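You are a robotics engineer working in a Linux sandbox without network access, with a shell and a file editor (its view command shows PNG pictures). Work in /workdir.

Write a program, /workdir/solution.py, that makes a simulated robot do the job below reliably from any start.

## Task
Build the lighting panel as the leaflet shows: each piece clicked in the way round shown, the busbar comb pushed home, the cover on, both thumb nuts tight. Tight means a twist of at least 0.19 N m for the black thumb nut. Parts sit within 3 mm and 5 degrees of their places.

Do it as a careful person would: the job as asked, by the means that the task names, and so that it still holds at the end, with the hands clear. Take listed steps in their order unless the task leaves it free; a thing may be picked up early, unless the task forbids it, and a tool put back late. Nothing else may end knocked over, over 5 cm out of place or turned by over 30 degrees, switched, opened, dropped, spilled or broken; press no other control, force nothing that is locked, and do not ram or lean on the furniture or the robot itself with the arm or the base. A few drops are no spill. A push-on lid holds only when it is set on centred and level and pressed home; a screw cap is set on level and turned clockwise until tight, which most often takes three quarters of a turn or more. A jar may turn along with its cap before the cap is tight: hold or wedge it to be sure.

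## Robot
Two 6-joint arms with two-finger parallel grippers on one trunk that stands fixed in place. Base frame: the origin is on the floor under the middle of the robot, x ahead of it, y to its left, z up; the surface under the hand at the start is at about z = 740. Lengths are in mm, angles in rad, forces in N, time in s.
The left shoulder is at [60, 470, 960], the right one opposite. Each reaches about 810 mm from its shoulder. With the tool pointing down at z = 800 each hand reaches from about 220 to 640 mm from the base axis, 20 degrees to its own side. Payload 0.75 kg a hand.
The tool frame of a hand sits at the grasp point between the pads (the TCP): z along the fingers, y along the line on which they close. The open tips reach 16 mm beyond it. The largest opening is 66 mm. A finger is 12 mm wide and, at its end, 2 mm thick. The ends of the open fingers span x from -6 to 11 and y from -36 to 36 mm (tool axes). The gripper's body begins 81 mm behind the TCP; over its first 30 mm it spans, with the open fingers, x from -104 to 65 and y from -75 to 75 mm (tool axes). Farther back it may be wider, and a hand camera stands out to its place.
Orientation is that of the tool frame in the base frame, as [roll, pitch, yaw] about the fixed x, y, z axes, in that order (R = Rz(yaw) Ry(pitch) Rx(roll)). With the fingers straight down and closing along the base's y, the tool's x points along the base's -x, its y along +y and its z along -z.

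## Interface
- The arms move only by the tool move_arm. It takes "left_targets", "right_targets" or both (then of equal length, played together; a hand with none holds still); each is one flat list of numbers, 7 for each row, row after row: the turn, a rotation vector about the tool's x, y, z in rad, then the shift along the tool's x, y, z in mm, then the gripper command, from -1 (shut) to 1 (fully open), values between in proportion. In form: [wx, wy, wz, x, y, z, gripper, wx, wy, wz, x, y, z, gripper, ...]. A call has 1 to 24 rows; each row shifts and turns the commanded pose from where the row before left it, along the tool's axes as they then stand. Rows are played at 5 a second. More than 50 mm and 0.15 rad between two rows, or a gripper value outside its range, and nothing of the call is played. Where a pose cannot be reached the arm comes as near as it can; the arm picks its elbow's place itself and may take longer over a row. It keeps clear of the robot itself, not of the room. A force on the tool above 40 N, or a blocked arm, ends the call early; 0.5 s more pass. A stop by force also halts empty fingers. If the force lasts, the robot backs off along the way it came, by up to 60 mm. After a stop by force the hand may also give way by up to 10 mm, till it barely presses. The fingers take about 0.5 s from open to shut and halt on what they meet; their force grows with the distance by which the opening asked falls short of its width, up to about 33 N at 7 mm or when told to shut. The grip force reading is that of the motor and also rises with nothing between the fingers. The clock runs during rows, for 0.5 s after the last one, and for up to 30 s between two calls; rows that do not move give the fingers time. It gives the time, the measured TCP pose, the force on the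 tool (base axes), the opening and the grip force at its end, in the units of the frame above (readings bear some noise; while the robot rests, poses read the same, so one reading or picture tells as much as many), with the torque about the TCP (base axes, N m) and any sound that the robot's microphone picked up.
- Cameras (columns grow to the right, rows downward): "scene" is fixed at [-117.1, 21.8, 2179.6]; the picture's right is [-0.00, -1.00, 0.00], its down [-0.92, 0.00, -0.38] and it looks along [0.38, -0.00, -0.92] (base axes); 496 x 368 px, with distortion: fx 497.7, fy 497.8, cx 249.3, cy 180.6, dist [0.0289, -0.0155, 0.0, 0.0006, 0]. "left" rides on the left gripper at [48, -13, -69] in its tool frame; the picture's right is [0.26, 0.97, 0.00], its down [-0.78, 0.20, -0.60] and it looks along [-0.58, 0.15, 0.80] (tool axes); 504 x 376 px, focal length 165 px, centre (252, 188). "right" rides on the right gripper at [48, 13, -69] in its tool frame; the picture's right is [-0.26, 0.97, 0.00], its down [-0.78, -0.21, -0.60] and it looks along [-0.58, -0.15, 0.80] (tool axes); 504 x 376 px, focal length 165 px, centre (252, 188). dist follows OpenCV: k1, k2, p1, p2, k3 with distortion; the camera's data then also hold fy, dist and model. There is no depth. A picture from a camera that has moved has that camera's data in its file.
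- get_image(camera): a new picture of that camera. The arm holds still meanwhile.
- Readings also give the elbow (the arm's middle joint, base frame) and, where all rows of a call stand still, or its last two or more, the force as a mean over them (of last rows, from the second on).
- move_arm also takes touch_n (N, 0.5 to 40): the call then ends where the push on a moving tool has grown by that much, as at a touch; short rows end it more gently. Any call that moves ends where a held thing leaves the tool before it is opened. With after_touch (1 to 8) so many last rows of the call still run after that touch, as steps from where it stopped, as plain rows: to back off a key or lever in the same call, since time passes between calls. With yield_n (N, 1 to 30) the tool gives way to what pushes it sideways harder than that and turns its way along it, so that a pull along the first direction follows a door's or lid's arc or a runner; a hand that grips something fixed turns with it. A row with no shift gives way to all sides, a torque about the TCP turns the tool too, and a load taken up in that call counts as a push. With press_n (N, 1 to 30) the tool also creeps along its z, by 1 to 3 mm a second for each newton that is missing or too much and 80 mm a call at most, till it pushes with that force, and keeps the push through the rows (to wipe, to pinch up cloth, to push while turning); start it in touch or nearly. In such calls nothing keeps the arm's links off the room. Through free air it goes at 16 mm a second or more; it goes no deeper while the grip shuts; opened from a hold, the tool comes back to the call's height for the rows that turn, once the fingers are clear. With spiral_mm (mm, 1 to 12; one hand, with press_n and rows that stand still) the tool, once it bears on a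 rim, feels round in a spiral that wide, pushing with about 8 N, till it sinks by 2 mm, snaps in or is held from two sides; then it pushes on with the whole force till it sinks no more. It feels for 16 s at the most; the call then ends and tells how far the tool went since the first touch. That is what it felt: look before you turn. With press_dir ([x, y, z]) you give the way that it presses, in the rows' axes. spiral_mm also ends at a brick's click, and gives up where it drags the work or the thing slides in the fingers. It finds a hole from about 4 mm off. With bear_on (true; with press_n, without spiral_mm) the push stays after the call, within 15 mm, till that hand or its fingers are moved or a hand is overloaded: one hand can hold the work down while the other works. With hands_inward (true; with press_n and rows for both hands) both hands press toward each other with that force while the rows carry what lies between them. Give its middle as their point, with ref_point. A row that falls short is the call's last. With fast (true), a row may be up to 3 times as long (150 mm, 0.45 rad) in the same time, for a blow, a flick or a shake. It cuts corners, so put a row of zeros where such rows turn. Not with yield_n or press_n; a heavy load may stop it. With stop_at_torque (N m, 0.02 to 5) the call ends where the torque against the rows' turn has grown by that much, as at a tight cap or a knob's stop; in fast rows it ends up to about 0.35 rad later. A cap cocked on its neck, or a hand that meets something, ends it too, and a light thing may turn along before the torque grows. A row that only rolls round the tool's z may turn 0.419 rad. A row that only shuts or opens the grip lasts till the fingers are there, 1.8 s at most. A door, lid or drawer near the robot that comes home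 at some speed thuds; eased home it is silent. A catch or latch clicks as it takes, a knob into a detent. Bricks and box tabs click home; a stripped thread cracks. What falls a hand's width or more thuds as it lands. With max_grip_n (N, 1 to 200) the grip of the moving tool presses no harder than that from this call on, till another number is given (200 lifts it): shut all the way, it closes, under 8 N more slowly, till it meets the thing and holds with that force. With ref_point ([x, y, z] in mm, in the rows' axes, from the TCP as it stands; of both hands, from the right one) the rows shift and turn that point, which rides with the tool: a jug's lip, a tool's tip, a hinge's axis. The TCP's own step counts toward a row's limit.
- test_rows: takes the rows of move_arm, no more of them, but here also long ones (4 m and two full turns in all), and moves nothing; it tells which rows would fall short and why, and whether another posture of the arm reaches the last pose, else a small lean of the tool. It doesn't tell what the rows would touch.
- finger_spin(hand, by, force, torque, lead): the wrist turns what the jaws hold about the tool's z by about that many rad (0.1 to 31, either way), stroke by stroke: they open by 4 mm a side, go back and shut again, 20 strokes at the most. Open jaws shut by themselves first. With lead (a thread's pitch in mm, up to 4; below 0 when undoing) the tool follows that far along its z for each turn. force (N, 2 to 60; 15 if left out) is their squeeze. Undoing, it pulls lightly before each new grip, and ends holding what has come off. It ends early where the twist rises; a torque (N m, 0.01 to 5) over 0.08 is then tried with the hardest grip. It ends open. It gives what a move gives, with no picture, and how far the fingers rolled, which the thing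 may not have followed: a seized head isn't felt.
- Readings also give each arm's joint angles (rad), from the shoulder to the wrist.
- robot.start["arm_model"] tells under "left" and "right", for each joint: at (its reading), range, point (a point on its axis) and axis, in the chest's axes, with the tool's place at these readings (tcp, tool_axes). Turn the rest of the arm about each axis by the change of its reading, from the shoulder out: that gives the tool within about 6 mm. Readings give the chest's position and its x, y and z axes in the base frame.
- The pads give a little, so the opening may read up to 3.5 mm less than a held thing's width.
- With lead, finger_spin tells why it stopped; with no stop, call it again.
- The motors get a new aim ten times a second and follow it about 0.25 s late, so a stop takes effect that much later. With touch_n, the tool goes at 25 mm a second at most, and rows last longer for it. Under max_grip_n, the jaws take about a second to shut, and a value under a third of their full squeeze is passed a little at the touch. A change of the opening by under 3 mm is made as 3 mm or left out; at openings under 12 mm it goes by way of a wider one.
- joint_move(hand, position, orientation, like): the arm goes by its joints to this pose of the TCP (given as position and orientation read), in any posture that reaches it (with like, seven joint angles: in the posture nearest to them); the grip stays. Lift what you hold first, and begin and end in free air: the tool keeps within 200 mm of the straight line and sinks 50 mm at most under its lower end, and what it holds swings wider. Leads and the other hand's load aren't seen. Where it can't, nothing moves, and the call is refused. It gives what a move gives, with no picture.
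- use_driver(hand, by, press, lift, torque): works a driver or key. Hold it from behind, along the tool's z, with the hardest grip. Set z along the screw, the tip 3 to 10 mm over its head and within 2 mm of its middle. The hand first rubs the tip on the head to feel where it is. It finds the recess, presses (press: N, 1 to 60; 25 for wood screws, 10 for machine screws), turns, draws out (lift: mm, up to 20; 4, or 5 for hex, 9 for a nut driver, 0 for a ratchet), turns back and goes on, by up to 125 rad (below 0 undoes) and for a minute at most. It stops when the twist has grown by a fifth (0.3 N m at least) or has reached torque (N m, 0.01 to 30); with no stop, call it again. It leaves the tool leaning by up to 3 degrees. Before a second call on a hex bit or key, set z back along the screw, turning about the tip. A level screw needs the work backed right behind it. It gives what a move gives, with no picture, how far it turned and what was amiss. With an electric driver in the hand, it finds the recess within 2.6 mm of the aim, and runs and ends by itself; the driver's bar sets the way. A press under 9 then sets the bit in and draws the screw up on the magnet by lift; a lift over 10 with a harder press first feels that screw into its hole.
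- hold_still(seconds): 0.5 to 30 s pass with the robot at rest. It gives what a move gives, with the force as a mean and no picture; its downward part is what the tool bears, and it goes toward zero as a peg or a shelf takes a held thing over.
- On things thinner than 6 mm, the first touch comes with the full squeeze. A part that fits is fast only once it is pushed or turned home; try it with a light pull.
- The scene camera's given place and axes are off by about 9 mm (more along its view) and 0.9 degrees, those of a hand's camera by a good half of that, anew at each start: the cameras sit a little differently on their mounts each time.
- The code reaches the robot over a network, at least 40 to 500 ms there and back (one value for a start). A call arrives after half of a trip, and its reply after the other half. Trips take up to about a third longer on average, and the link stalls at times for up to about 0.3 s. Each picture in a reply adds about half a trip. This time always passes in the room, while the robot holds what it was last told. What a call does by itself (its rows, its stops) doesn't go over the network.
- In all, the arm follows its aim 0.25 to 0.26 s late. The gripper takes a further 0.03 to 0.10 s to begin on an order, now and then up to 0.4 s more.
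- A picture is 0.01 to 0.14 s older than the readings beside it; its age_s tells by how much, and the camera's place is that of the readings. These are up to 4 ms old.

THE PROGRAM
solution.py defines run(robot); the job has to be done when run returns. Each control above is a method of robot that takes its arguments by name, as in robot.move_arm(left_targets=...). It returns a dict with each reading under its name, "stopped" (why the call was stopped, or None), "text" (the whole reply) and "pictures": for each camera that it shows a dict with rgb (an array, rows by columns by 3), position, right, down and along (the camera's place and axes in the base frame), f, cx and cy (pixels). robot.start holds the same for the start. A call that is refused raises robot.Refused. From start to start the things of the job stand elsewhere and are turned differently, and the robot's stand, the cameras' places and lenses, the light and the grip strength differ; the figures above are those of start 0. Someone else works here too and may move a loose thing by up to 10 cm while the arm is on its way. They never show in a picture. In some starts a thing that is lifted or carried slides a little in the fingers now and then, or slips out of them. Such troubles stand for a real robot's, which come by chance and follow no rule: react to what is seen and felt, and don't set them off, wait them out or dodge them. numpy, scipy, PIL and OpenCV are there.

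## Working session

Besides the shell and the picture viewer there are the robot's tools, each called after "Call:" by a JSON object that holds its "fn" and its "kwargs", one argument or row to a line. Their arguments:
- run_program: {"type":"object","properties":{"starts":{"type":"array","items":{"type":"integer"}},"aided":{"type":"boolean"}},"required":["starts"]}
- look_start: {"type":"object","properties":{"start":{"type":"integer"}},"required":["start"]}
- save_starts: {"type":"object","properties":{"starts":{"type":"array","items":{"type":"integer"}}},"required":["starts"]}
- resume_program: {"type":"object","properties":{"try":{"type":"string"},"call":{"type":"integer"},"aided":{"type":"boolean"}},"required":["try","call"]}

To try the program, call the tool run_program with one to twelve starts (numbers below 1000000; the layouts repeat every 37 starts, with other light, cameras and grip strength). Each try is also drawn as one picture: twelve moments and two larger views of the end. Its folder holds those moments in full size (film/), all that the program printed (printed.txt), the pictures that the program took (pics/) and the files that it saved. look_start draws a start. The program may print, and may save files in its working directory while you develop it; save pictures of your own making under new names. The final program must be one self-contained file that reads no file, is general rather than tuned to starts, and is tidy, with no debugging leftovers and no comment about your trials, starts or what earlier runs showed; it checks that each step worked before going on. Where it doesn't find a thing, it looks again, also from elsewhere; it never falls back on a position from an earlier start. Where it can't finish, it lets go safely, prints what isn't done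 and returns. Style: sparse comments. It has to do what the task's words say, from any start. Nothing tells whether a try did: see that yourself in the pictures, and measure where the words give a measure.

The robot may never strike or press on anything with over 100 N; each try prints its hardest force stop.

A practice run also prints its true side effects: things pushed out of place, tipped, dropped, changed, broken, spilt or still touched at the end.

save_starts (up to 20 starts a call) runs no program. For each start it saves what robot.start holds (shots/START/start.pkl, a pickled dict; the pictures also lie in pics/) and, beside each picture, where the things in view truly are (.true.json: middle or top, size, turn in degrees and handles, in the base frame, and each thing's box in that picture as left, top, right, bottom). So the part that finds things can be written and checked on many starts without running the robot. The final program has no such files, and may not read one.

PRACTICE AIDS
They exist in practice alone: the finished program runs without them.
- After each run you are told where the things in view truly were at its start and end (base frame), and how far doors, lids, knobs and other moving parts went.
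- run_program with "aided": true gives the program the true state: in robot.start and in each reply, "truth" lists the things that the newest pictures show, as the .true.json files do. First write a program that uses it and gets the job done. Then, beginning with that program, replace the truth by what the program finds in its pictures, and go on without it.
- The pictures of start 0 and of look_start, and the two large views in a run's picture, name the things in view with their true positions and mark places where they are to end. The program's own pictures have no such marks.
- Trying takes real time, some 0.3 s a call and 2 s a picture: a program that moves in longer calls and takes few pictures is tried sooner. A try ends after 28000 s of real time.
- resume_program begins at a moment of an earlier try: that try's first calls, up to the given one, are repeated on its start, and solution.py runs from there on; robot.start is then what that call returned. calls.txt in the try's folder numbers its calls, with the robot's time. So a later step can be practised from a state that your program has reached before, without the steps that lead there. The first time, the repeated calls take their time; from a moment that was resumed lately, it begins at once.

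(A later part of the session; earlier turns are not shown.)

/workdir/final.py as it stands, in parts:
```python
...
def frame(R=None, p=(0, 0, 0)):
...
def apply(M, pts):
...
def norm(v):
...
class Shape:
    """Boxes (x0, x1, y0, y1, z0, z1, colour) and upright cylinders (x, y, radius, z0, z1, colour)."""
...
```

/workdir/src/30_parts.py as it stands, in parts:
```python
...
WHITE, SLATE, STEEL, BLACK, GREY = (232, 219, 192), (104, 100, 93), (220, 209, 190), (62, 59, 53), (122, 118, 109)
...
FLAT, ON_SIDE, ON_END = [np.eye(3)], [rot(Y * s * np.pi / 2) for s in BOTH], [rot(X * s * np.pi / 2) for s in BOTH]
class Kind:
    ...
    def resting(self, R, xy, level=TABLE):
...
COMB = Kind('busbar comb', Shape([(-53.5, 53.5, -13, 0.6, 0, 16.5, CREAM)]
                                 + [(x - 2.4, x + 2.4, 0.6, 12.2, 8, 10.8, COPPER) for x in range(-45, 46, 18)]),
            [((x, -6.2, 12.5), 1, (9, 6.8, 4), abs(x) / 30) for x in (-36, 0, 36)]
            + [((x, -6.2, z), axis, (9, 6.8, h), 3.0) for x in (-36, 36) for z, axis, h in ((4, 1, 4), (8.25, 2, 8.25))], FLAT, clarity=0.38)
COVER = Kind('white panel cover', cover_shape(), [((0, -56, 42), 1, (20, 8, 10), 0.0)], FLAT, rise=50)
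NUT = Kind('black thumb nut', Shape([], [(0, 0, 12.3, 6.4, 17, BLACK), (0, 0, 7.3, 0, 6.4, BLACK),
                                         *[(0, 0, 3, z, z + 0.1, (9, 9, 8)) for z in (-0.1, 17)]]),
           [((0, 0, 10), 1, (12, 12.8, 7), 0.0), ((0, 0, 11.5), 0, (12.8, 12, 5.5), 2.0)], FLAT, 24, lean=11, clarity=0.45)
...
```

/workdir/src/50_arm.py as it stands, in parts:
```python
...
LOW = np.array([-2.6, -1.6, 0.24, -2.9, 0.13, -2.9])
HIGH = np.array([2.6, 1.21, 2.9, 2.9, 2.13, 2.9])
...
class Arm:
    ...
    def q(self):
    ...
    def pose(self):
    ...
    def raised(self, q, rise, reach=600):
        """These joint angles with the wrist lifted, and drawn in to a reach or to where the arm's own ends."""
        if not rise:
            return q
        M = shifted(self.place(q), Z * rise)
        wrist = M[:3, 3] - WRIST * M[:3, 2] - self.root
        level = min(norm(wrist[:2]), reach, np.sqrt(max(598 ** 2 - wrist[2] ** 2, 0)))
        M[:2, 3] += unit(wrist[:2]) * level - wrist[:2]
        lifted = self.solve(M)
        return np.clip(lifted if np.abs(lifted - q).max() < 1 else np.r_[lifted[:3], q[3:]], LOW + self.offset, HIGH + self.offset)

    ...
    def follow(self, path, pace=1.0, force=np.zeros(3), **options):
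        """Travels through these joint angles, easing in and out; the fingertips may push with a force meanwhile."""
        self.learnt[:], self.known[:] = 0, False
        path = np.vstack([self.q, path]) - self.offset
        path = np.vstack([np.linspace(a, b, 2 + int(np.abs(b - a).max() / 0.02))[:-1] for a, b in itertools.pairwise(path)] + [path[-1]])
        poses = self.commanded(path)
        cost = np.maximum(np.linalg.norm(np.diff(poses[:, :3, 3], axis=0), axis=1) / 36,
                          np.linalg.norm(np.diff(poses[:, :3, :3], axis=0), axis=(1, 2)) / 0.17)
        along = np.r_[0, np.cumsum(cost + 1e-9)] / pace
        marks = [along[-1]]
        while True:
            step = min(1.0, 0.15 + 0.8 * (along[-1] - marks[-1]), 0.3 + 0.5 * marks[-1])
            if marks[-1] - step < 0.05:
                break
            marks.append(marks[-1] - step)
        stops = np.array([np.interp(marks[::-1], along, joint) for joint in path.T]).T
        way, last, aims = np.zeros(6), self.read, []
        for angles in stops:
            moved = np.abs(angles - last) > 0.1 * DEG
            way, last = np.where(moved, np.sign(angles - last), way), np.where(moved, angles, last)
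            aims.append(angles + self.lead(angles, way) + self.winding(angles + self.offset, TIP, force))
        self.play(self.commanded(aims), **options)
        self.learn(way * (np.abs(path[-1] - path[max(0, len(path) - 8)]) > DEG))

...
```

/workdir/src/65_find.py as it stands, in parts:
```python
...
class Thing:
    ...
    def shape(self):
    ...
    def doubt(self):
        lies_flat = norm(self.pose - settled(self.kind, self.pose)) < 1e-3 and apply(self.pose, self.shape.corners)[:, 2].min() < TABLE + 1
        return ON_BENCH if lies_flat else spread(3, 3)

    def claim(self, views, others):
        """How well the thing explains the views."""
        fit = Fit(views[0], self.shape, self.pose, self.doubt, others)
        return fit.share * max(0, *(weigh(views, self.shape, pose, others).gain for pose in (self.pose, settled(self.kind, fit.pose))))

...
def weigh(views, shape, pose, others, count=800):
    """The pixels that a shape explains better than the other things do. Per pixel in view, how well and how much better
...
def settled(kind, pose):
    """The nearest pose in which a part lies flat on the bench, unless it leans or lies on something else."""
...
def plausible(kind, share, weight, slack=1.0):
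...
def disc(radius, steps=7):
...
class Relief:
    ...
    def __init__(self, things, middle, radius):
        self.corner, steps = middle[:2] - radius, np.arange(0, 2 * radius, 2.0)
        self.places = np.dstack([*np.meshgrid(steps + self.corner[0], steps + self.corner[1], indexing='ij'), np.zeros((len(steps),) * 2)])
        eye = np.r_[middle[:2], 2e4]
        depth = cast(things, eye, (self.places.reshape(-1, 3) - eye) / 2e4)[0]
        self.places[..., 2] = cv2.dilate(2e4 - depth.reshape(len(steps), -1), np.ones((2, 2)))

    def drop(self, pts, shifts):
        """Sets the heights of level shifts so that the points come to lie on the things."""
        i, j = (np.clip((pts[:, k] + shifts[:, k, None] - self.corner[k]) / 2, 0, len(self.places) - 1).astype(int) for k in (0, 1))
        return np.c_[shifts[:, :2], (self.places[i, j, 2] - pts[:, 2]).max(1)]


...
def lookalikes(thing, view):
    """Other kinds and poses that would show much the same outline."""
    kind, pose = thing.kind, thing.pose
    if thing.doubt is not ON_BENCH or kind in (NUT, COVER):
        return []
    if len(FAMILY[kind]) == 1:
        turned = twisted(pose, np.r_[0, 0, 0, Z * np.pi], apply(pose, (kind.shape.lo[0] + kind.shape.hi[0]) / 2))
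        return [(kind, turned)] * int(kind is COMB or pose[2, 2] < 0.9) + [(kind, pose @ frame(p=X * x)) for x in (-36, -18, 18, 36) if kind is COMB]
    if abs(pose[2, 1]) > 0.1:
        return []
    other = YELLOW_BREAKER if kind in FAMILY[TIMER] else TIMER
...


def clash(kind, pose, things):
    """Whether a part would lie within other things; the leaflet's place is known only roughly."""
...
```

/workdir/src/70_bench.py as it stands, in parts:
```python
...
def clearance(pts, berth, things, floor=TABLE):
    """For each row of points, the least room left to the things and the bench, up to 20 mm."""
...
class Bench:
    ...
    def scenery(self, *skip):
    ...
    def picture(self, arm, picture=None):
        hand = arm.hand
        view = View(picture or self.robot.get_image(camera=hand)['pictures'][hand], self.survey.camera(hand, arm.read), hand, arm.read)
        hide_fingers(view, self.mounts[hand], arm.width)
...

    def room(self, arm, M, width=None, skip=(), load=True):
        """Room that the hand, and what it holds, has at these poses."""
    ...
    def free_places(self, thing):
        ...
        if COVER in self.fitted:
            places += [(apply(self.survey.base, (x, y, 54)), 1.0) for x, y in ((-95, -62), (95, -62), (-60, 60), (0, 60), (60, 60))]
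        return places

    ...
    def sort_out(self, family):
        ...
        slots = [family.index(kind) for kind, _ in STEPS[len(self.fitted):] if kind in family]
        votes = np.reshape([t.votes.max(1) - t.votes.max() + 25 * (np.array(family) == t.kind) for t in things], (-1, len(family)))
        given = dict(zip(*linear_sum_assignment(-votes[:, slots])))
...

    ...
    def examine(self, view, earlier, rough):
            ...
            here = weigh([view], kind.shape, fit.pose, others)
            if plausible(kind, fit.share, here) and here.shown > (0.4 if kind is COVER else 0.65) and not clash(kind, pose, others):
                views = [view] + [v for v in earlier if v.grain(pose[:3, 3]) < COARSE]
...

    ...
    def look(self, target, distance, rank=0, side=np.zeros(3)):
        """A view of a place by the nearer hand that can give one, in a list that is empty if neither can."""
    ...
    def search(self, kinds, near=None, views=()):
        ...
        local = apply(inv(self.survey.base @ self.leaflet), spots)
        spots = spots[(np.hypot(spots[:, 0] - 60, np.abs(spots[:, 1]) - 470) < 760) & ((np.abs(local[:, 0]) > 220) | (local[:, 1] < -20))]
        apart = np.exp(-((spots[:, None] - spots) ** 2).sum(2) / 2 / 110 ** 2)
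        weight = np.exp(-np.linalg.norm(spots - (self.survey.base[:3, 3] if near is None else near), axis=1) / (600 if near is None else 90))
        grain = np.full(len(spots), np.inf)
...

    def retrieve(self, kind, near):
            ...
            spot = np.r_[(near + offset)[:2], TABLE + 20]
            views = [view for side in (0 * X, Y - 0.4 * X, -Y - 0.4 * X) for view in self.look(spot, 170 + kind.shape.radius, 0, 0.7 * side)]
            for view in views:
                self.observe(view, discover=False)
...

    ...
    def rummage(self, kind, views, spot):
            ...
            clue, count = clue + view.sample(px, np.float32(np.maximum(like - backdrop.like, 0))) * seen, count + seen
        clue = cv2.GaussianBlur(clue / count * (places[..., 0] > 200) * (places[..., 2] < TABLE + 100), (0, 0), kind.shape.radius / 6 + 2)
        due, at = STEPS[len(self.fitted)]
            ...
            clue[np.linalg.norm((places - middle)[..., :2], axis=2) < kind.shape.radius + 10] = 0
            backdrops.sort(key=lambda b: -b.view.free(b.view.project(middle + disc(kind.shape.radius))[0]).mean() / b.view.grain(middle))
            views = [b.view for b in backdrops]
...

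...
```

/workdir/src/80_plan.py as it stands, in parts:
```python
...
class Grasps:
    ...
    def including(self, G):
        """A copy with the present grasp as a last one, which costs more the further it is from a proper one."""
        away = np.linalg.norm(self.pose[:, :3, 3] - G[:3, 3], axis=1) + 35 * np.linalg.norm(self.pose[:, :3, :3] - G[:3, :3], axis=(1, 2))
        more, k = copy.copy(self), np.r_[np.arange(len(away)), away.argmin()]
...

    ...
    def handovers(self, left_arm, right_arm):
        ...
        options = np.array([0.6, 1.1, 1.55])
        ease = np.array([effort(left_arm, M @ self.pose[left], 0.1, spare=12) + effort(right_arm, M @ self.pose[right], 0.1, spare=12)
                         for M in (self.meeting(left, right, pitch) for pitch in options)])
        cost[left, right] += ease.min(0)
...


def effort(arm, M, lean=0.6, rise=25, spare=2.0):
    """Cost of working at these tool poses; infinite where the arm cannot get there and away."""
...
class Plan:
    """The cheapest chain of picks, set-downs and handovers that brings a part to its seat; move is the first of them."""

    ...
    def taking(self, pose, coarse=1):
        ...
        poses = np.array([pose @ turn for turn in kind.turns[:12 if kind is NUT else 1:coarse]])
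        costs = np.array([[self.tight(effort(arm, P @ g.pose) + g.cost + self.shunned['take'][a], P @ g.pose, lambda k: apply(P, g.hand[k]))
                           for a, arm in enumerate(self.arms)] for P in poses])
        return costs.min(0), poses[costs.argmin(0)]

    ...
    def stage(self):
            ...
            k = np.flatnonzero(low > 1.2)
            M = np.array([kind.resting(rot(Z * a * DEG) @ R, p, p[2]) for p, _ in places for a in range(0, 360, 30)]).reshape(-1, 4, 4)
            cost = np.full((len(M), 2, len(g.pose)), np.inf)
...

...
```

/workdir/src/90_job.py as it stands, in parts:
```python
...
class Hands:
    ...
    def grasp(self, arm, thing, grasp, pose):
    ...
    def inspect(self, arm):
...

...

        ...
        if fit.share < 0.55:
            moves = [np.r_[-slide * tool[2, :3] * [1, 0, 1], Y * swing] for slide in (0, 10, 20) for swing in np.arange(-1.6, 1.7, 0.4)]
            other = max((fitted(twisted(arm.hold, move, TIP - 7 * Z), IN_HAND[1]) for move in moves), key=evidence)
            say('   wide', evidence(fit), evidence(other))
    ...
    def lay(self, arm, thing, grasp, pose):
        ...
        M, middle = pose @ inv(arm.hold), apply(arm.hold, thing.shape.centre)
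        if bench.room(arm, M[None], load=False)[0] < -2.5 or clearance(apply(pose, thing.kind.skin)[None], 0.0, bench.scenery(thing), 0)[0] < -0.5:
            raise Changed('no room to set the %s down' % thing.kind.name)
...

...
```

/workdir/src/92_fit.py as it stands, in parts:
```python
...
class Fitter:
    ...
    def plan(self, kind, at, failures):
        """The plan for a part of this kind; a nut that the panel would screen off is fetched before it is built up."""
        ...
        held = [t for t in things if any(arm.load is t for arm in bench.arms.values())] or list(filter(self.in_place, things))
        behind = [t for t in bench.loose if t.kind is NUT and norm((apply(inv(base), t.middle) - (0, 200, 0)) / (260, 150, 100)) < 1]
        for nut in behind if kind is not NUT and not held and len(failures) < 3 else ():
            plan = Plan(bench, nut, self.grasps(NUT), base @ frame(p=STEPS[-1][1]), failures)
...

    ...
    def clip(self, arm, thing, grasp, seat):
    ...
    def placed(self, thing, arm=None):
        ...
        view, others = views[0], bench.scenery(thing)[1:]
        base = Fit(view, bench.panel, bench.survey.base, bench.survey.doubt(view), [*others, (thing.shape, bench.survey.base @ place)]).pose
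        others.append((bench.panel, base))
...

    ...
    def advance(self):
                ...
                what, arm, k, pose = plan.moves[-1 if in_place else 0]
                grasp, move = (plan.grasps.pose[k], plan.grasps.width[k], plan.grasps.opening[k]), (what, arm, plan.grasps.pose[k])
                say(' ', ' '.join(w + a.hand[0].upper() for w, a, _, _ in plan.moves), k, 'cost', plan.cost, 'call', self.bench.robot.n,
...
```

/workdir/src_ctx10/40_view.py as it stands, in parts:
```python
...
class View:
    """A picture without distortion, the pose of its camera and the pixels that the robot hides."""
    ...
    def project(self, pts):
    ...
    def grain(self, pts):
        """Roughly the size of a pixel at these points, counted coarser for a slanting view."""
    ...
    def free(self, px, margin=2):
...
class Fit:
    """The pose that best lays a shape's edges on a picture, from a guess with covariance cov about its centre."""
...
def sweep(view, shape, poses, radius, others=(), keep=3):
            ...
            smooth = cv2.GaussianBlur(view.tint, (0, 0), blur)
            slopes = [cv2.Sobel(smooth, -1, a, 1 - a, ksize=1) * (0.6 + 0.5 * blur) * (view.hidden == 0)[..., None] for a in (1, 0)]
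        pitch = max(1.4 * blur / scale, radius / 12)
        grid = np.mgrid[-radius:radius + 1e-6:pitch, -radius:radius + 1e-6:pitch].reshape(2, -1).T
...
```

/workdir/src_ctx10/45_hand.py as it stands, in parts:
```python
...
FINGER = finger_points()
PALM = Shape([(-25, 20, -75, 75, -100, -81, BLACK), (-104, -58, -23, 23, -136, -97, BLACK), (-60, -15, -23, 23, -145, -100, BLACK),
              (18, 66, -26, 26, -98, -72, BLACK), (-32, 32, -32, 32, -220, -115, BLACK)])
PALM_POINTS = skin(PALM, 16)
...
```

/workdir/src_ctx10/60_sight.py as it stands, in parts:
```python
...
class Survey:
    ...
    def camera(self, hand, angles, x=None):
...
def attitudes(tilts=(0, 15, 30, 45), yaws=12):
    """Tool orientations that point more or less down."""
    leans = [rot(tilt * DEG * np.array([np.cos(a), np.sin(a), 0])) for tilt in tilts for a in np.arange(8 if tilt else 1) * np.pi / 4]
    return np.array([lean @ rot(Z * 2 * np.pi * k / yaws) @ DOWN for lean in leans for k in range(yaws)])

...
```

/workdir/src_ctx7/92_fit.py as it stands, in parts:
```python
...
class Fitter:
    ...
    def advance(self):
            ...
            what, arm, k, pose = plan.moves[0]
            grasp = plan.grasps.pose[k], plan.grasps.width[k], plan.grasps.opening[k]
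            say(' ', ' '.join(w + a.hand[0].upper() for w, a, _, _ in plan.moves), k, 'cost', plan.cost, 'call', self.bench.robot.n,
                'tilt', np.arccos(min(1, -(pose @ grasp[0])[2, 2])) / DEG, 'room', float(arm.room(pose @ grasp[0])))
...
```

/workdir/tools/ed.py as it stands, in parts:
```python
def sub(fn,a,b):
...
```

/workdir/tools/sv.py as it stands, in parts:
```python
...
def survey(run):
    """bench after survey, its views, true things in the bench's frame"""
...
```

```bash
cd /workdir && cat > /tmp/tidy.py <<'EOF'
import sys; sys.path.insert(0,'tools')
from ed import sub
sub('src/30_parts.py',"(8.25, 2, 8.25))], FLAT, clarity=0.38)","(8.25, 2, 8.25))],\n            FLAT, clarity=0.38)")
sub('src/40_view.py',"""            slopes = [cv2.Sobel(smooth, -1, a, 1 - a, ksize=1) * (0.6 + 0.5 * blur) * (view.hidden == 0)[..., None] for a in (1, 0)]""",
"""            slopes = [cv2.Sobel(smooth, -1, a, 1 - a, ksize=1) * (0.6 + 0.5 * blur) * (view.hidden == 0)[..., None]
                      for a in (1, 0)]""")
sub('src/45_hand.py',"""PALM = Shape([(-25, 20, -75, 75, -100, -81, BLACK), (-104, -58, -23, 23, -136, -97, BLACK), (-60, -15, -23, 23, -145, -100, BLACK),
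              (18, 66, -26, 26, -98, -72, BLACK), (-32, 32, -32, 32, -220, -115, BLACK)])""",
"""PALM = Shape([(-25, 20, -75, 75, -100, -81, BLACK), (-104, -58, -23, 23, -136, -97, BLACK),
              (-60, -15, -23, 23, -145, -100, BLACK), (18, 66, -26, 26, -98, -72, BLACK), (-32, 32, -32, 32, -220, -115, BLACK)])""")
sub('src/50_arm.py',"""        return np.clip(lifted if np.abs(lifted - q).max() < 1 else np.r_[lifted[:3], q[3:]], LOW + self.offset, HIGH + self.offset)""",
"""        lifted = lifted if np.abs(lifted - q).max() < 1 else np.r_[lifted[:3], q[3:]]
        return np.clip(lifted, LOW + self.offset, HIGH + self.offset)""")
sub('src/50_arm.py',"""        path = np.vstack([np.linspace(a, b, 2 + int(np.abs(b - a).max() / 0.02))[:-1] for a, b in itertools.pairwise(path)] + [path[-1]])""",
"""        legs = [np.linspace(a, b, 2 + int(np.abs(b - a).max() / 0.02))[:-1] for a, b in itertools.pairwise(path)]
        path = np.vstack([*legs, path[-1]])""")
sub('src/60_sight.py',"""np.sin(a), 0])) for tilt in tilts for a in""","""np.sin(a), 0]))
             for tilt in tilts for a in""")
sub('src/65_find.py',"""        lies_flat = norm(self.pose - settled(self.kind, self.pose)) < 1e-3 and apply(self.pose, self.shape.corners)[:, 2].min() < TABLE + 1""",
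"""        lies_flat = (norm(self.pose - settled(self.kind, self.pose)) < 1e-3
                     and apply(self.pose, self.shape.corners)[:, 2].min() < TABLE + 1)""")
sub('src/65_find.py',"""        return fit.share * max(0, *(weigh(views, self.shape, pose, others).gain for pose in (self.pose, settled(self.kind, fit.pose))))""",
"""        poses = self.pose, settled(self.kind, fit.pose)
        return fit.share * max(0, *(weigh(views, self.shape, pose, others).gain for pose in poses))""")
sub('src/65_find.py',"""        self.places = np.dstack([*np.meshgrid(steps + self.corner[0], steps + self.corner[1], indexing='ij'), np.zeros((len(steps),) * 2)])""",
"""        xs, ys = np.meshgrid(steps + self.corner[0], steps + self.corner[1], indexing='ij')
        self.places = np.dstack([xs, ys, np.zeros_like(xs)])""")
sub('src/65_find.py',"""len(self.places) - 1).astype(int) for k in (0, 1))""","""len(self.places) - 1).astype(int)
                for k in (0, 1))""")
sub('src/65_find.py',"""        return [(kind, turned)] * int(kind is COMB or pose[2, 2] < 0.9) + [(kind, pose @ frame(p=X * x)) for x in (-36, -18, 18, 36) if kind is COMB]""",
"""        slid = [(kind, pose @ frame(p=X * x)) for x in (-36, -18, 18, 36) if kind is COMB]
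        return [(kind, turned)] * int(kind is COMB or pose[2, 2] < 0.9) + slid""")
sub('src/70_bench.py',"""        view = View(picture or self.robot.get_image(camera=hand)['pictures'][hand], self.survey.camera(hand, arm.read), hand, arm.read)""",
"""        picture = picture or self.robot.get_image(camera=hand)['pictures'][hand]
        view = View(picture, self.survey.camera(hand, arm.read), hand, arm.read)""")
sub('src/70_bench.py',"""            places += [(apply(self.survey.base, (x, y, 54)), 1.0) for x, y in (""","""            places += [(apply(self.survey.base, (x, y, 54)), 1.0)
                       for x, y in (""")
sub('src/70_bench.py',"""        votes = np.reshape([t.votes.max(1) - t.votes.max() + 25 * (np.array(family) == t.kind) for t in things], (-1, len(family)))""",
"""        votes = [t.votes.max(1) - t.votes.max() + 25 * (np.array(family) == t.kind) for t in things]
        votes = np.reshape(votes, (-1, len(family)))""")
sub('src/70_bench.py',"""            if plausible(kind, fit.share, here) and here.shown > (0.4 if kind is COVER else 0.65) and not clash(kind, pose, others):""",
"""            shown = here.shown > (0.4 if kind is COVER else 0.65)
            if plausible(kind, fit.share, here) and shown and not clash(kind, pose, others):""")
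sub('src/70_bench.py',"""        spots = spots[(np.hypot(spots[:, 0] - 60, np.abs(spots[:, 1]) - 470) < 760) & ((np.abs(local[:, 0]) > 220) | (local[:, 1] < -20))]""",
"""        reached = np.hypot(spots[:, 0] - 60, np.abs(spots[:, 1]) - 470) < 760
        spots = spots[reached & ((np.abs(local[:, 0]) > 220) | (local[:, 1] < -20))]""")
sub('src/70_bench.py',"""        weight = np.exp(-np.linalg.norm(spots - (self.survey.base[:3, 3] if near is None else near), axis=1) / (600 if near is None else 90))""",
"""        middle, scale = (self.survey.base[:3, 3], 600) if near is None else (near, 90)
        weight = np.exp(-np.linalg.norm(spots - middle, axis=1) / scale)""")
sub('src/70_bench.py',"""-Y - 0.4 * X) for view in self.look(""","""-Y - 0.4 * X)
                     for view in self.look(""")
sub('src/70_bench.py',"""        clue = cv2.GaussianBlur(clue / count * (places[..., 0] > 200) * (places[..., 2] < TABLE + 100), (0, 0), kind.shape.radius / 6 + 2)""",
"""        clue = clue / count * (places[..., 0] > 200) * (places[..., 2] < TABLE + 100)
        clue = cv2.GaussianBlur(clue, (0, 0), kind.shape.radius / 6 + 2)""")
sub('src/70_bench.py',"""            backdrops.sort(key=lambda b: -b.view.free(b.view.project(middle + disc(kind.shape.radius))[0]).mean() / b.view.grain(middle))""",
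"""            patch = middle + disc(kind.shape.radius)
            backdrops.sort(key=lambda b: -b.view.free(b.view.project(patch)[0]).mean() / b.view.grain(middle))""")
sub('src/80_plan.py',"""        away = np.linalg.norm(self.pose[:, :3, 3] - G[:3, 3], axis=1) + 35 * np.linalg.norm(self.pose[:, :3, :3] - G[:3, :3], axis=(1, 2))""",
"""        off = (self.pose - G)[:, :3]
        away = np.linalg.norm(off[..., 3], axis=1) + 35 * np.linalg.norm(off[..., :3], axis=(1, 2))""")
sub('src/80_plan.py',"""spare=12) + effort(right_arm""","""spare=12)
                         + effort(right_arm""")
sub('src/80_plan.py',"""self.shunned['take'][a], P @ g.pose, lambda k: apply(P, g.hand[k]))
                           for a, arm""","""self.shunned['take'][a], P @ g.pose,
                                      lambda k: apply(P, g.hand[k])) for a, arm""")
sub('src/80_plan.py',"""            M = np.array([kind.resting(rot(Z * a * DEG) @ R, p, p[2]) for p, _ in places for a in range(0, 360, 30)]).reshape(-1, 4, 4)""",
"""            M = [kind.resting(rot(Z * a * DEG) @ R, p, p[2]) for p, _ in places for a in range(0, 360, 30)]
            M = np.reshape(M, (-1, 4, 4))""")
sub('src/80_plan.py',"handovers that brings a part to its seat; move is the first of them.","handovers that brings a part to its seat.")
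sub('src/90_job.py',"""Y * swing] for slide in (0, 10, 20)""","""Y * swing]
                     for slide in (0, 10, 20)""")
sub('src/90_job.py',"""        if bench.room(arm, M[None], load=False)[0] < -2.5 or clearance(apply(pose, thing.kind.skin)[None], 0.0, bench.scenery(thing), 0)[0] < -0.5:""",
"""        if (bench.room(arm, M[None], load=False)[0] < -2.5
                or clearance(apply(pose, thing.kind.skin)[None], 0.0, bench.scenery(thing), 0)[0] < -0.5):""")
sub('src/92_fit.py',"""        behind = [t for t in bench.loose if t.kind is NUT and norm(""","""        behind = [t for t in bench.loose
                  if t.kind is NUT and norm(""")
sub('src/92_fit.py',"""        base = Fit(view, bench.panel, bench.survey.base, bench.survey.doubt(view), [*others, (thing.shape, bench.survey.base @ place)]).pose""",
"""        seated = thing.shape, bench.survey.base @ place
        base = Fit(view, bench.panel, bench.survey.base, bench.survey.doubt(view), [*others, seated]).pose""")
sub('src/92_fit.py',"""                grasp, move = (plan.grasps.pose[k], plan.grasps.width[k], plan.grasps.opening[k]), (what, arm, plan.grasps.pose[k])""",
"""                grasp = plan.grasps.pose[k], plan.grasps.width[k], plan.grasps.opening[k]
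                move = what, arm, grasp[0]""")
EOF
python /tmp/tidy.py; sed -n 198,204p src/65_find.py; cat src/70_bench.py
```

```text
    """Orientations all round, with those on a face among them."""
    if kind is NUT:
        ups = [(np.sin(a), 0, np.cos(a)) for a in np.arange(0, 181, 15) * DEG]
    else:
        ups = [(np.sin(a) * np.cos(b), np.sin(a) * np.sin(b), np.cos(a)) for a in np.arange(0, 41 if kind is COVER else 181, 18) * DEG
               for b in np.linspace(0, 2 * np.pi, max(1, 4 * round(5 * np.sin(a))), False) if b < 6.28 / len(kind.turns)]
    tilts = [Rotation.align_vectors([Z], [up])[0].as_matrix() for up in ups]
# ---------------------------------------------------------------- what is on the bench

def clearance(pts, berth, things, floor=TABLE):
    """For each row of points, the least room left to the things and the bench, up to 20 mm."""
    room = np.minimum(pts[..., 2] - floor, 20 + berth)
    lo, hi = pts.min((0, 1)) - 20, pts.max((0, 1)) + 20
    for shape, pose in things:
        box = apply(pose, shape.corners)
        if (box.min(0) < hi).all() and (box.max(0) > lo).all():
            local = (pts - pose[:3, 3]) @ pose[:3, :3]
            near = ((local > shape.bounds[0] - 15) & (local < shape.bounds[1] + 15)).all(-1)
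            if near.any():
                room[near] = np.minimum(room[near], shape.distance(local[near]))
    return (room - berth).min(-1)


class Bench:
    """The arms, the cameras and all that is known of the things."""

    def __init__(self, robot):
        self.robot = robot
        self.arms = {hand: Arm(robot, hand, self.listen) for hand in HANDS}
        self.mounts = {hand: find_mount([(robot.start['pictures'][hand], arm.width)], usual_mount(arm.side))[0]
                       for hand, arm in self.arms.items()}
        self.survey = Survey(self.arms, self.mounts)
        self.gains, self.heard, self.clicks, self.floor, self.lost = {}, '', 0, TABLE + 85, []
        self.panel, self.leaflet, self.lid, self.loose, self.fitted, self.used = BASE, None, None, [], [], None

    def listen(self, reply):
        self.heard += reply['text']
        self.clicks += reply['text'].count('snap') - reply['text'].count('pop')
        for arm in self.arms.values():
            arm.note(reply)
            if arm.load:
                arm.load.pose = arm.pose @ arm.hold

    @property
    def clicked(self):
        return self.heard.rfind('snap') > self.heard.rfind('pop')

    def other(self, arm):
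        return self.arms[HANDS[arm.side > 0]]

    def scenery(self, *skip):
        base = self.survey.base
        fixed = [] if self.leaflet is None else [(self.panel, base), (LEAFLET, base @ self.leaflet)]
        fixed += [] if self.lid is None else [(COVER.shape, base @ self.lid)]
        return fixed + [(t.shape, t.pose) for t in self.loose if t not in skip]

    def picture(self, arm, picture=None):
        hand = arm.hand
        picture = picture or self.robot.get_image(camera=hand)['pictures'][hand]
        view = View(picture, self.survey.camera(hand, arm.read), hand, arm.read)
        hide_fingers(view, self.mounts[hand], arm.width)
        self.other(arm).hide(view)
        if self.gains.get(hand) is None:
            self.gains[hand] = white_balance(view)
        if self.gains[hand] is not None:
            view.balance(self.gains[hand])
        return view

    def room(self, arm, M, width=None, skip=(), load=True):
        """Room that the hand, and what it holds, has at these poses."""
        things = self.scenery(arm.load, *skip) + [(PALM, self.other(arm).pose)]
        room = clearance(spanned(M, hand_points(arm.width if width is None else width)), BERTH, things, self.floor)
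        if arm.load and load:
            room = np.minimum(room, clearance(spanned(M @ arm.hold, arm.load.kind.skin), 0.0, things))
        return np.minimum(room, off_stand(M) + 10)

    def within(self, place):
        """How far a place lies inside the part of the bench that things stood on."""
        return cv2.pointPolygonTest(self.used, place[:2].tolist(), True)

    def free_places(self, thing):
        """Spots with room for a thing, each with a cost for near neighbours."""
        grid = np.mgrid[250:661:15, -560:561:15].reshape(2, -1).T.astype(float)
        room = np.array([300.0 * (self.within(p) > 0.6 * thing.shape.radius) for p in grid])
        for shape, pose in self.scenery(thing):
            hull = cv2.convexHull(apply(pose, shape.corners)[:, :2].astype(np.float32))
            room = np.minimum(room, [-cv2.pointPolygonTest(hull, p, True) for p in grid.tolist()])
        room -= thing.shape.radius
        places = []
        for k in np.argsort(np.linalg.norm(grid - [330, 0], axis=1) - 5 * np.minimum(room, 40)):
            if room[k] > 6 and len(places) < 18 and all(norm(grid[k] - p[:2]) > 65 for p, _ in places):
                places.append((np.r_[grid[k], TABLE], 0.8 * np.exp(-room[k] / 20)))
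        if COVER in self.fitted:
            places += [(apply(self.survey.base, (x, y, 54)), 1.0)
                       for x, y in ((-95, -62), (95, -62), (-60, 60), (0, 60), (60, 60))]
        return places

    def travel(self, arm, goal):
        """Goes to these joint angles, by a higher or nearer way where that is needed."""
        arm.anchor()
        ends = arm.place(np.array([arm.q, goal]))
        least = self.room(arm, ends) - 1
        ways = []
        for reach, rise in itertools.product((600, 470, 370, 280), (0, 40, 80, 130, 200)):
            way = [arm.q, arm.raised(arm.q, rise, reach), arm.raised(goal, rise, reach), goal]
            path = np.vstack([np.linspace(a, b, 2 + int(np.abs(b - a).max() / 0.04)) for a, b in itertools.pairwise(way)])
            M = arm.place(path)
            need = np.min([np.linalg.norm(M[:, :3, 3] - end[:3, 3], axis=1) * 0.1 + r for end, r in zip(ends, least)], axis=0)
            ways.append(((self.room(arm, M) - np.minimum(need, 12)).min(), way[1:]))
            if ways[-1][0] >= 0:
                break
        spare, way = max(ways, key=lambda w: w[0])
        if spare < -10:
            raise Trouble('no free way for the %s arm' % arm.hand)
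        arm.follow(way)

    def park(self, *arms):
        for arm in arms or self.arms.values():
            if arm.away:
                self.travel(arm, arm.home)

    def go_and_look(self, arm, target, distance, rank=0, side=np.zeros(3)):
        """Takes a picture of a place from a free pose near the one that the arm is in, if possible from that side."""
        M = viewpoints(self.mounts[arm.hand], target, distance, attitudes())
        M = M[arm.room(M) > 3]
        q = arm.solve(M)
        cost = np.abs(q - arm.q) @ [1, 1, 1, 0.4, 0.4, 0.3] + 6 * (1 + M[:, 2, 2]) + 8 * M[:, :3, 2] @ side
        free = (k for k in np.roll(np.argsort(cost), -7 * rank)[:90] if self.room(arm, M[k:k + 1])[0] > 12)
        for k in itertools.islice(free, 1):
            self.park(self.other(arm))
            self.travel(arm, q[k])
            return self.picture(arm)
        return None

    def calibrate(self):
        """Finds the base and the leaflet, and the errors of the joints' readings from views of the base."""
        views = [self.picture(arm, self.robot.start['pictures'][hand]) for hand, arm in self.arms.items()]
        seen = [(view, fit.pose) for view in views if (fit := self.sight_base(view, True))]
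        scene = View(self.robot.start['pictures']['scene'], camera_pose(self.robot.start['pictures']['scene']))
        scene.balance(white_balance(scene))
        for arm, y in itertools.product(self.arms.values(), (0, 150, -100)):
            view = None if seen else self.go_and_look(arm, np.array([400, y * arm.side, TABLE]), 360)
            seen += [(view, fit.pose)] if view and (fit := self.sight_base(view, True)) else []
        if not seen:
            raise Trouble('the base was not found')
        seen += [(scene, fit.pose)] if (fit := find_base(scene)) else []
        self.leaflet = find_leaflet(seen)
        for arm in self.arms.values():
            for k, (distance, rank) in enumerate(((330, 0), (300, 4), (240, 8), (260, 12), (220, 2))):
                view = self.go_and_look(arm, apply(self.survey.base, Z * 10), distance, rank)
                seen += [(view, fit.pose)] if view and (fit := self.sight_base(view, k < 2)) else []
        self.leaflet = find_leaflet(seen)
        views = [view for view, _ in seen if view.hand]
        for view in views:
            view.pose = self.survey.camera(view.hand, view.angles)
        for hand in HANDS:
            own = [view for view in views if view.hand == hand]
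            self.gains[hand] = self.gains[hand] * colour_cast(own, self.survey.base)
            for view in own:
                view.balance(self.gains[hand])
        return views

    def sight_base(self, view, afresh=False):
        """Fits the base in a view and refines the survey by it."""
        fits = [find_base(view)] if afresh else []
        if self.survey.sightings:
            fits.append(Fit(view, self.panel, self.survey.base, self.survey.doubt(view), self.scenery()[1:]))
        fit = max((f for f in fits if f and f.share > 0.33), key=lambda f: f.support, default=None)
        if fit:
            self.survey.add(view, fit)
        return fit

    def short(self, kind):
        """How many parts with the body of this kind are not accounted for."""
        kinds = self.fitted + [thing.kind for thing in self.loose]
        return sum(k in FAMILY[kind] for k, _ in STEPS) - sum(k in FAMILY[kind] for k in kinds)

    def wanted(self, kind):
        """Whether to look for such a part; one too many is allowed, as a known one may have been moved."""
        return self.short(kind) > -any(t.kind in FAMILY[kind] and kind is not COVER for t in self.loose)

    def sort_out(self, family):
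        """Shares the kinds of a family that are still to be fitted out among its things, by their votes."""
        things = [t for t in self.loose if t.kind in family]
        slots = [family.index(kind) for kind, _ in STEPS[len(self.fitted):] if kind in family]
        votes = [t.votes.max(1) - t.votes.max() + 25 * (np.array(family) == t.kind) for t in things]
        votes = np.reshape(votes, (-1, len(family)))
        given = dict(zip(*linear_sum_assignment(-votes[:, slots])))
        for i, thing in enumerate(things):
            thing.become(family[slots[given[i]] if i in given else votes[i].argmax()])

    def observe(self, view, earlier=(), discover=True):
        """Brings what is known of the loose things up to date with a view."""
        held = [arm.load for arm in self.arms.values()]
        for thing in list(self.loose):
            if thing in self.loose and thing not in held and view.grain(thing.middle) < COARSE:
                self.check(thing, view, earlier)
        if discover and any(self.short(kind) > 0 for kind in FAMILY):
            self.discover(view, earlier)
        for family in set(FAMILY.values()):
            self.sort_out(family)

    def check(self, thing, view, earlier):
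        others, grain = self.scenery(thing), view.grain(thing.middle)
        if weigh([view], thing.shape, thing.pose, others).shown < (0.3 if thing.kind is COVER else 0.6):
            return
        thing.looks += 1
        if (thing.looks < 3 or grain < 1.1 * thing.grain) and self.examine(view, earlier, lookalikes(thing, view)):
            return
        fit, sharp = Fit(view, thing.shape, thing.pose, thing.doubt, others), grain < 1.3 * thing.grain
        if not plausible(thing.kind, fit.share, weigh([view], thing.shape, fit.pose, others), 0.65 if sharp else 0.5):
            return self.forget(thing, thing.doubt is not ON_BENCH)
        thing.pose, thing.grain = settled(thing.kind, fit.pose) if sharp else thing.pose, min(grain, thing.grain)
        thing.vote(view, others)

    def discover(self, view, earlier):
        """Examines the patches of a view that have the colour of a missing part."""
        backdrop = Backdrop(view, self.scenery())
        places = np.moveaxis(np.mgrid[190:830:3.0, -740:740:3.0, TABLE + 15:TABLE + 16], 0, -1)[:, :, 0]
        px = view.project(places)[0]
        usable = view.free(px) & (view.grain(places) < COARSE)
        for colour, blur, least, kinds in CLUES:
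            like, untried, failures = likeness(view.hue, colour), usable.copy(), 0
            while failures < 3 and any(map(self.wanted, kinds)):
                clue = view.sample(px, np.float32(np.maximum(like - backdrop.like, 0) * ~backdrop.covered)) * usable
                clue = cv2.GaussianBlur(clue, (0, 0), blur / 3) * untried
                peak = np.unravel_index(clue.argmax(), clue.shape)
                if clue[peak] < least:
                    break
                found = self.examine(view, earlier, guesses(backdrop, px[peak], kinds))
                untried &= np.linalg.norm(places - places[peak], axis=2) > (1.5 if found else 4) * blur
                failures += not found
                if found:
                    self.examine(view, earlier, lookalikes(found, view))
                    backdrop = Backdrop(view, self.scenery())

    def examine(self, view, earlier, rough):
        """Takes in the guess that explains the views best, if need be in place of things that were misread."""
        best, most = None, 0
        for kind, pose in rough:
            size, others = 0.06 * kind.shape.radius + 2, self.scenery(*self.in_the_way(kind, pose))
            kind, pose = max(variants(kind, pose), key=lambda v: weigh([view], v[0].shape, v[1], others, 400).gain)
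            fit = Fit(view, kind.shape, pose, spread((size, size, 1), (0.3, 0.3, 7)), others)
            if fit.share < kind.clarity:
                continue
            pose = settled(kind, fit.pose)
            rivals = self.in_the_way(kind, pose)
            others = self.scenery(*rivals)
            here = weigh([view], kind.shape, fit.pose, others)
            shown = here.shown > (0.4 if kind is COVER else 0.65)
            if plausible(kind, fit.share, here) and shown and not clash(kind, pose, others):
                views = [view] + [v for v in earlier if v.grain(pose[:3, 3]) < COARSE]
                weight = weigh(views, kind.shape, pose, others)
                gain = weight.gain * fit.share - 1.03 * sum(rival.claim(views, others) for rival in rivals)
                if gain > most and plausible(kind, fit.share, weight, 0.8):
                    best, most = (Thing(kind, pose), rivals, views), gain
        return best and self.admit(*best)

    def admit(self, thing, rivals, views):
        self.loose = [t for t in self.loose if t not in rivals] + [thing]
        thing.grain, thing.looks = views[0].grain(thing.middle), max([t.looks for t in rivals], default=0)
        for view in views:
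            thing.vote(view, self.scenery(thing))
        return thing

    def in_the_way(self, kind, pose):
        held = [arm.load for arm in self.arms.values()]
        return [t for t in self.loose if t not in held and clash(kind, pose, [(t.shape, t.pose)])]

    def forget(self, thing, fell=False):
        say('   forget', thing.kind.name, thing.middle)
        self.loose.remove(thing)
        self.lost.append((thing.kind, thing.middle, fell))

    def look(self, target, distance, rank=0, side=np.zeros(3)):
        """A view of a place by the nearer hand that can give one, in a list that is empty if neither can."""
        for arm in sorted(self.arms.values(), key=lambda a: norm(a.root - target) + 150 * bool(a.load) - 60 * a.away):
            view = self.go_and_look(arm, target, distance, rank, side)
            if view:
                return [view]
        return []

    def search(self, kinds, near=None, views=()):
        """Looks the bench over, nearest to a place first, until these kinds of part are accounted for."""
        spots = np.mgrid[230:791:35, -700:701:35, TABLE + 10:TABLE + 11].reshape(3, -1).T
        local = apply(inv(self.survey.base @ self.leaflet), spots)
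        reached = np.hypot(spots[:, 0] - 60, np.abs(spots[:, 1]) - 470) < 760
        spots = spots[reached & ((np.abs(local[:, 0]) > 220) | (local[:, 1] < -20))]
        apart = np.exp(-((spots[:, None] - spots) ** 2).sum(2) / 2 / 110 ** 2)
        middle, scale = (self.survey.base[:3, 3], 600) if near is None else (near, 90)
        weight = np.exp(-np.linalg.norm(spots - middle, axis=1) / scale)
        grain = np.full(len(spots), np.inf)
        for distance, limit, rank in ((250, 2.1, 0), (190, 1.4, 3)):
            earlier = []
            for _ in range(16 if near is None else 6):
                for view in views:
                    self.observe(view, earlier)
                    earlier.append(view)
                    px, depth = view.project(spots)
                    open_view = view.free(px, 20) & (cast(self.scenery(), view.pose[:3, 3], view.rays(px))[0] > depth - 60)
                    grain = np.where(open_view, np.minimum(grain, view.grain(spots)), grain)
                views = []
                if all(self.short(kind) <= 0 for kind in kinds):
                    return
                if (grain < limit).all():
                    break
                k = (apart @ (weight * (grain >= limit)) * (grain >= limit)).argmax()
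                views, grain[apart[k] > 0.85] = self.look(spots[k], distance, rank), 0

    def retrieve(self, kind, near):
        """Looks round a place for a part that has fallen, and may lie any way up and on other things."""
        for offset in (0 * X, -120 * X, 140 * Y, -140 * Y, 120 * X):
            spot = np.r_[(near + offset)[:2], TABLE + 20]
            views = [view for side in (0 * X, Y - 0.4 * X, -Y - 0.4 * X)
                     for view in self.look(spot, 170 + kind.shape.radius, 0, 0.7 * side)]
            for view in views:
                self.observe(view, discover=False)
            if views and self.rummage(kind, views, spot):
                return self.sort_out(FAMILY[kind])

    def recall(self, needed):
        """Looks for the parts that have gone missing, and all over for one of the kind that is needed."""
        lost, self.lost = self.lost, []
        for kind, near, fell in reversed(lost):
            if fell and self.short(kind) > 0:
                self.retrieve(kind, near)
            if self.short(kind) > 0:
                self.search([kind], near)
            if not fell and self.short(kind) > 0:
                self.retrieve(kind, near)
        if self.short(needed) > 0 and not any(t.kind is needed for t in self.loose):
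            self.search([needed])
            for y in (0, 330, -330):
                if self.short(needed) > 0:
                    self.retrieve(needed, np.array([450, y, TABLE]))

    def rummage(self, kind, views, spot):
        others = self.scenery()
        backdrops, relief = [Backdrop(view, others) for view in views], Relief(others, spot, 260)
        places, clue, count = relief.places + Z * 10, 0, 0.7
        colours = [kind.shape.colour[0]] + [colour for colour, *_, kinds in CLUES if kind in kinds]
        for backdrop in backdrops:
            view = backdrop.view
            like = np.max([likeness(view.hue, np.multiply(colour, shade)) for colour in colours for shade in (1, 0.7)], axis=0)
            px, depth = view.project(places)
            seen = view.free(px) & (view.grain(places) < COARSE) & (view.sample(px, backdrop.depth) > depth - 10)
            clue, count = clue + view.sample(px, np.float32(np.maximum(like - backdrop.like, 0))) * seen, count + seen
        clue = clue / count * (places[..., 0] > 200) * (places[..., 2] < TABLE + 100)
        clue = cv2.GaussianBlur(clue, (0, 0), kind.shape.radius / 6 + 2)
        due, at = STEPS[len(self.fitted)]
        seats = [self.survey.base @ frame(p=at + short) for short in (0 * Z, COMB_WAY if kind is COMB else 5 * Z) if kind is due]
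        best, most = None, 0
        for _ in range(4):
            middle = places[np.unravel_index(clue.argmax(), clue.shape)]
            clue[np.linalg.norm((places - middle)[..., :2], axis=2) < kind.shape.radius + 10] = 0
            patch = middle + disc(kind.shape.radius)
            backdrops.sort(key=lambda b: -b.view.free(b.view.project(patch)[0]).mean() / b.view.grain(middle))
            views = [b.view for b in backdrops]
            for k, pose in enumerate(seats + fallen_guesses(kind, backdrops, relief, middle)):
                pose, share = fit_all(views, kind.shape, pose, spread(0.06 * kind.shape.radius + 2, 8), others)
                weight = weigh(views, kind.shape, pose, others)
                possible = k < len(seats) or apply(pose, kind.skin)[:, 2].min() > TABLE - 5.5 and not clash(kind, pose, others)
                if possible and plausible(kind, share, weight, 0.92) and weight.gain * share > most:
                    best, most = pose, weight.gain * share
            if best is not None:
                return self.admit(Thing(kind, settled(kind, best)), [], views)
        return None

    def take_stock(self):
        """Finds the base and all the parts, and looks at the fronts of those that could be mistaken."""
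        self.search(FAMILY, views=self.calibrate())
        for thing in list(self.loose):
            if thing in self.loose and thing.margin < 120:
                for view in self.look(thing.middle, 170, 0, thing.pose[:3, 2] * [1, 1, 0]):
                    self.observe(view)
        self.open_up()

    def open_up(self):
        self.floor = TABLE
        corners = [apply(pose, shape.corners)[:, :2] for shape, pose in self.scenery() if shape is not LEAFLET]
        self.used = cv2.convexHull(np.float32(np.vstack(corners)))
```

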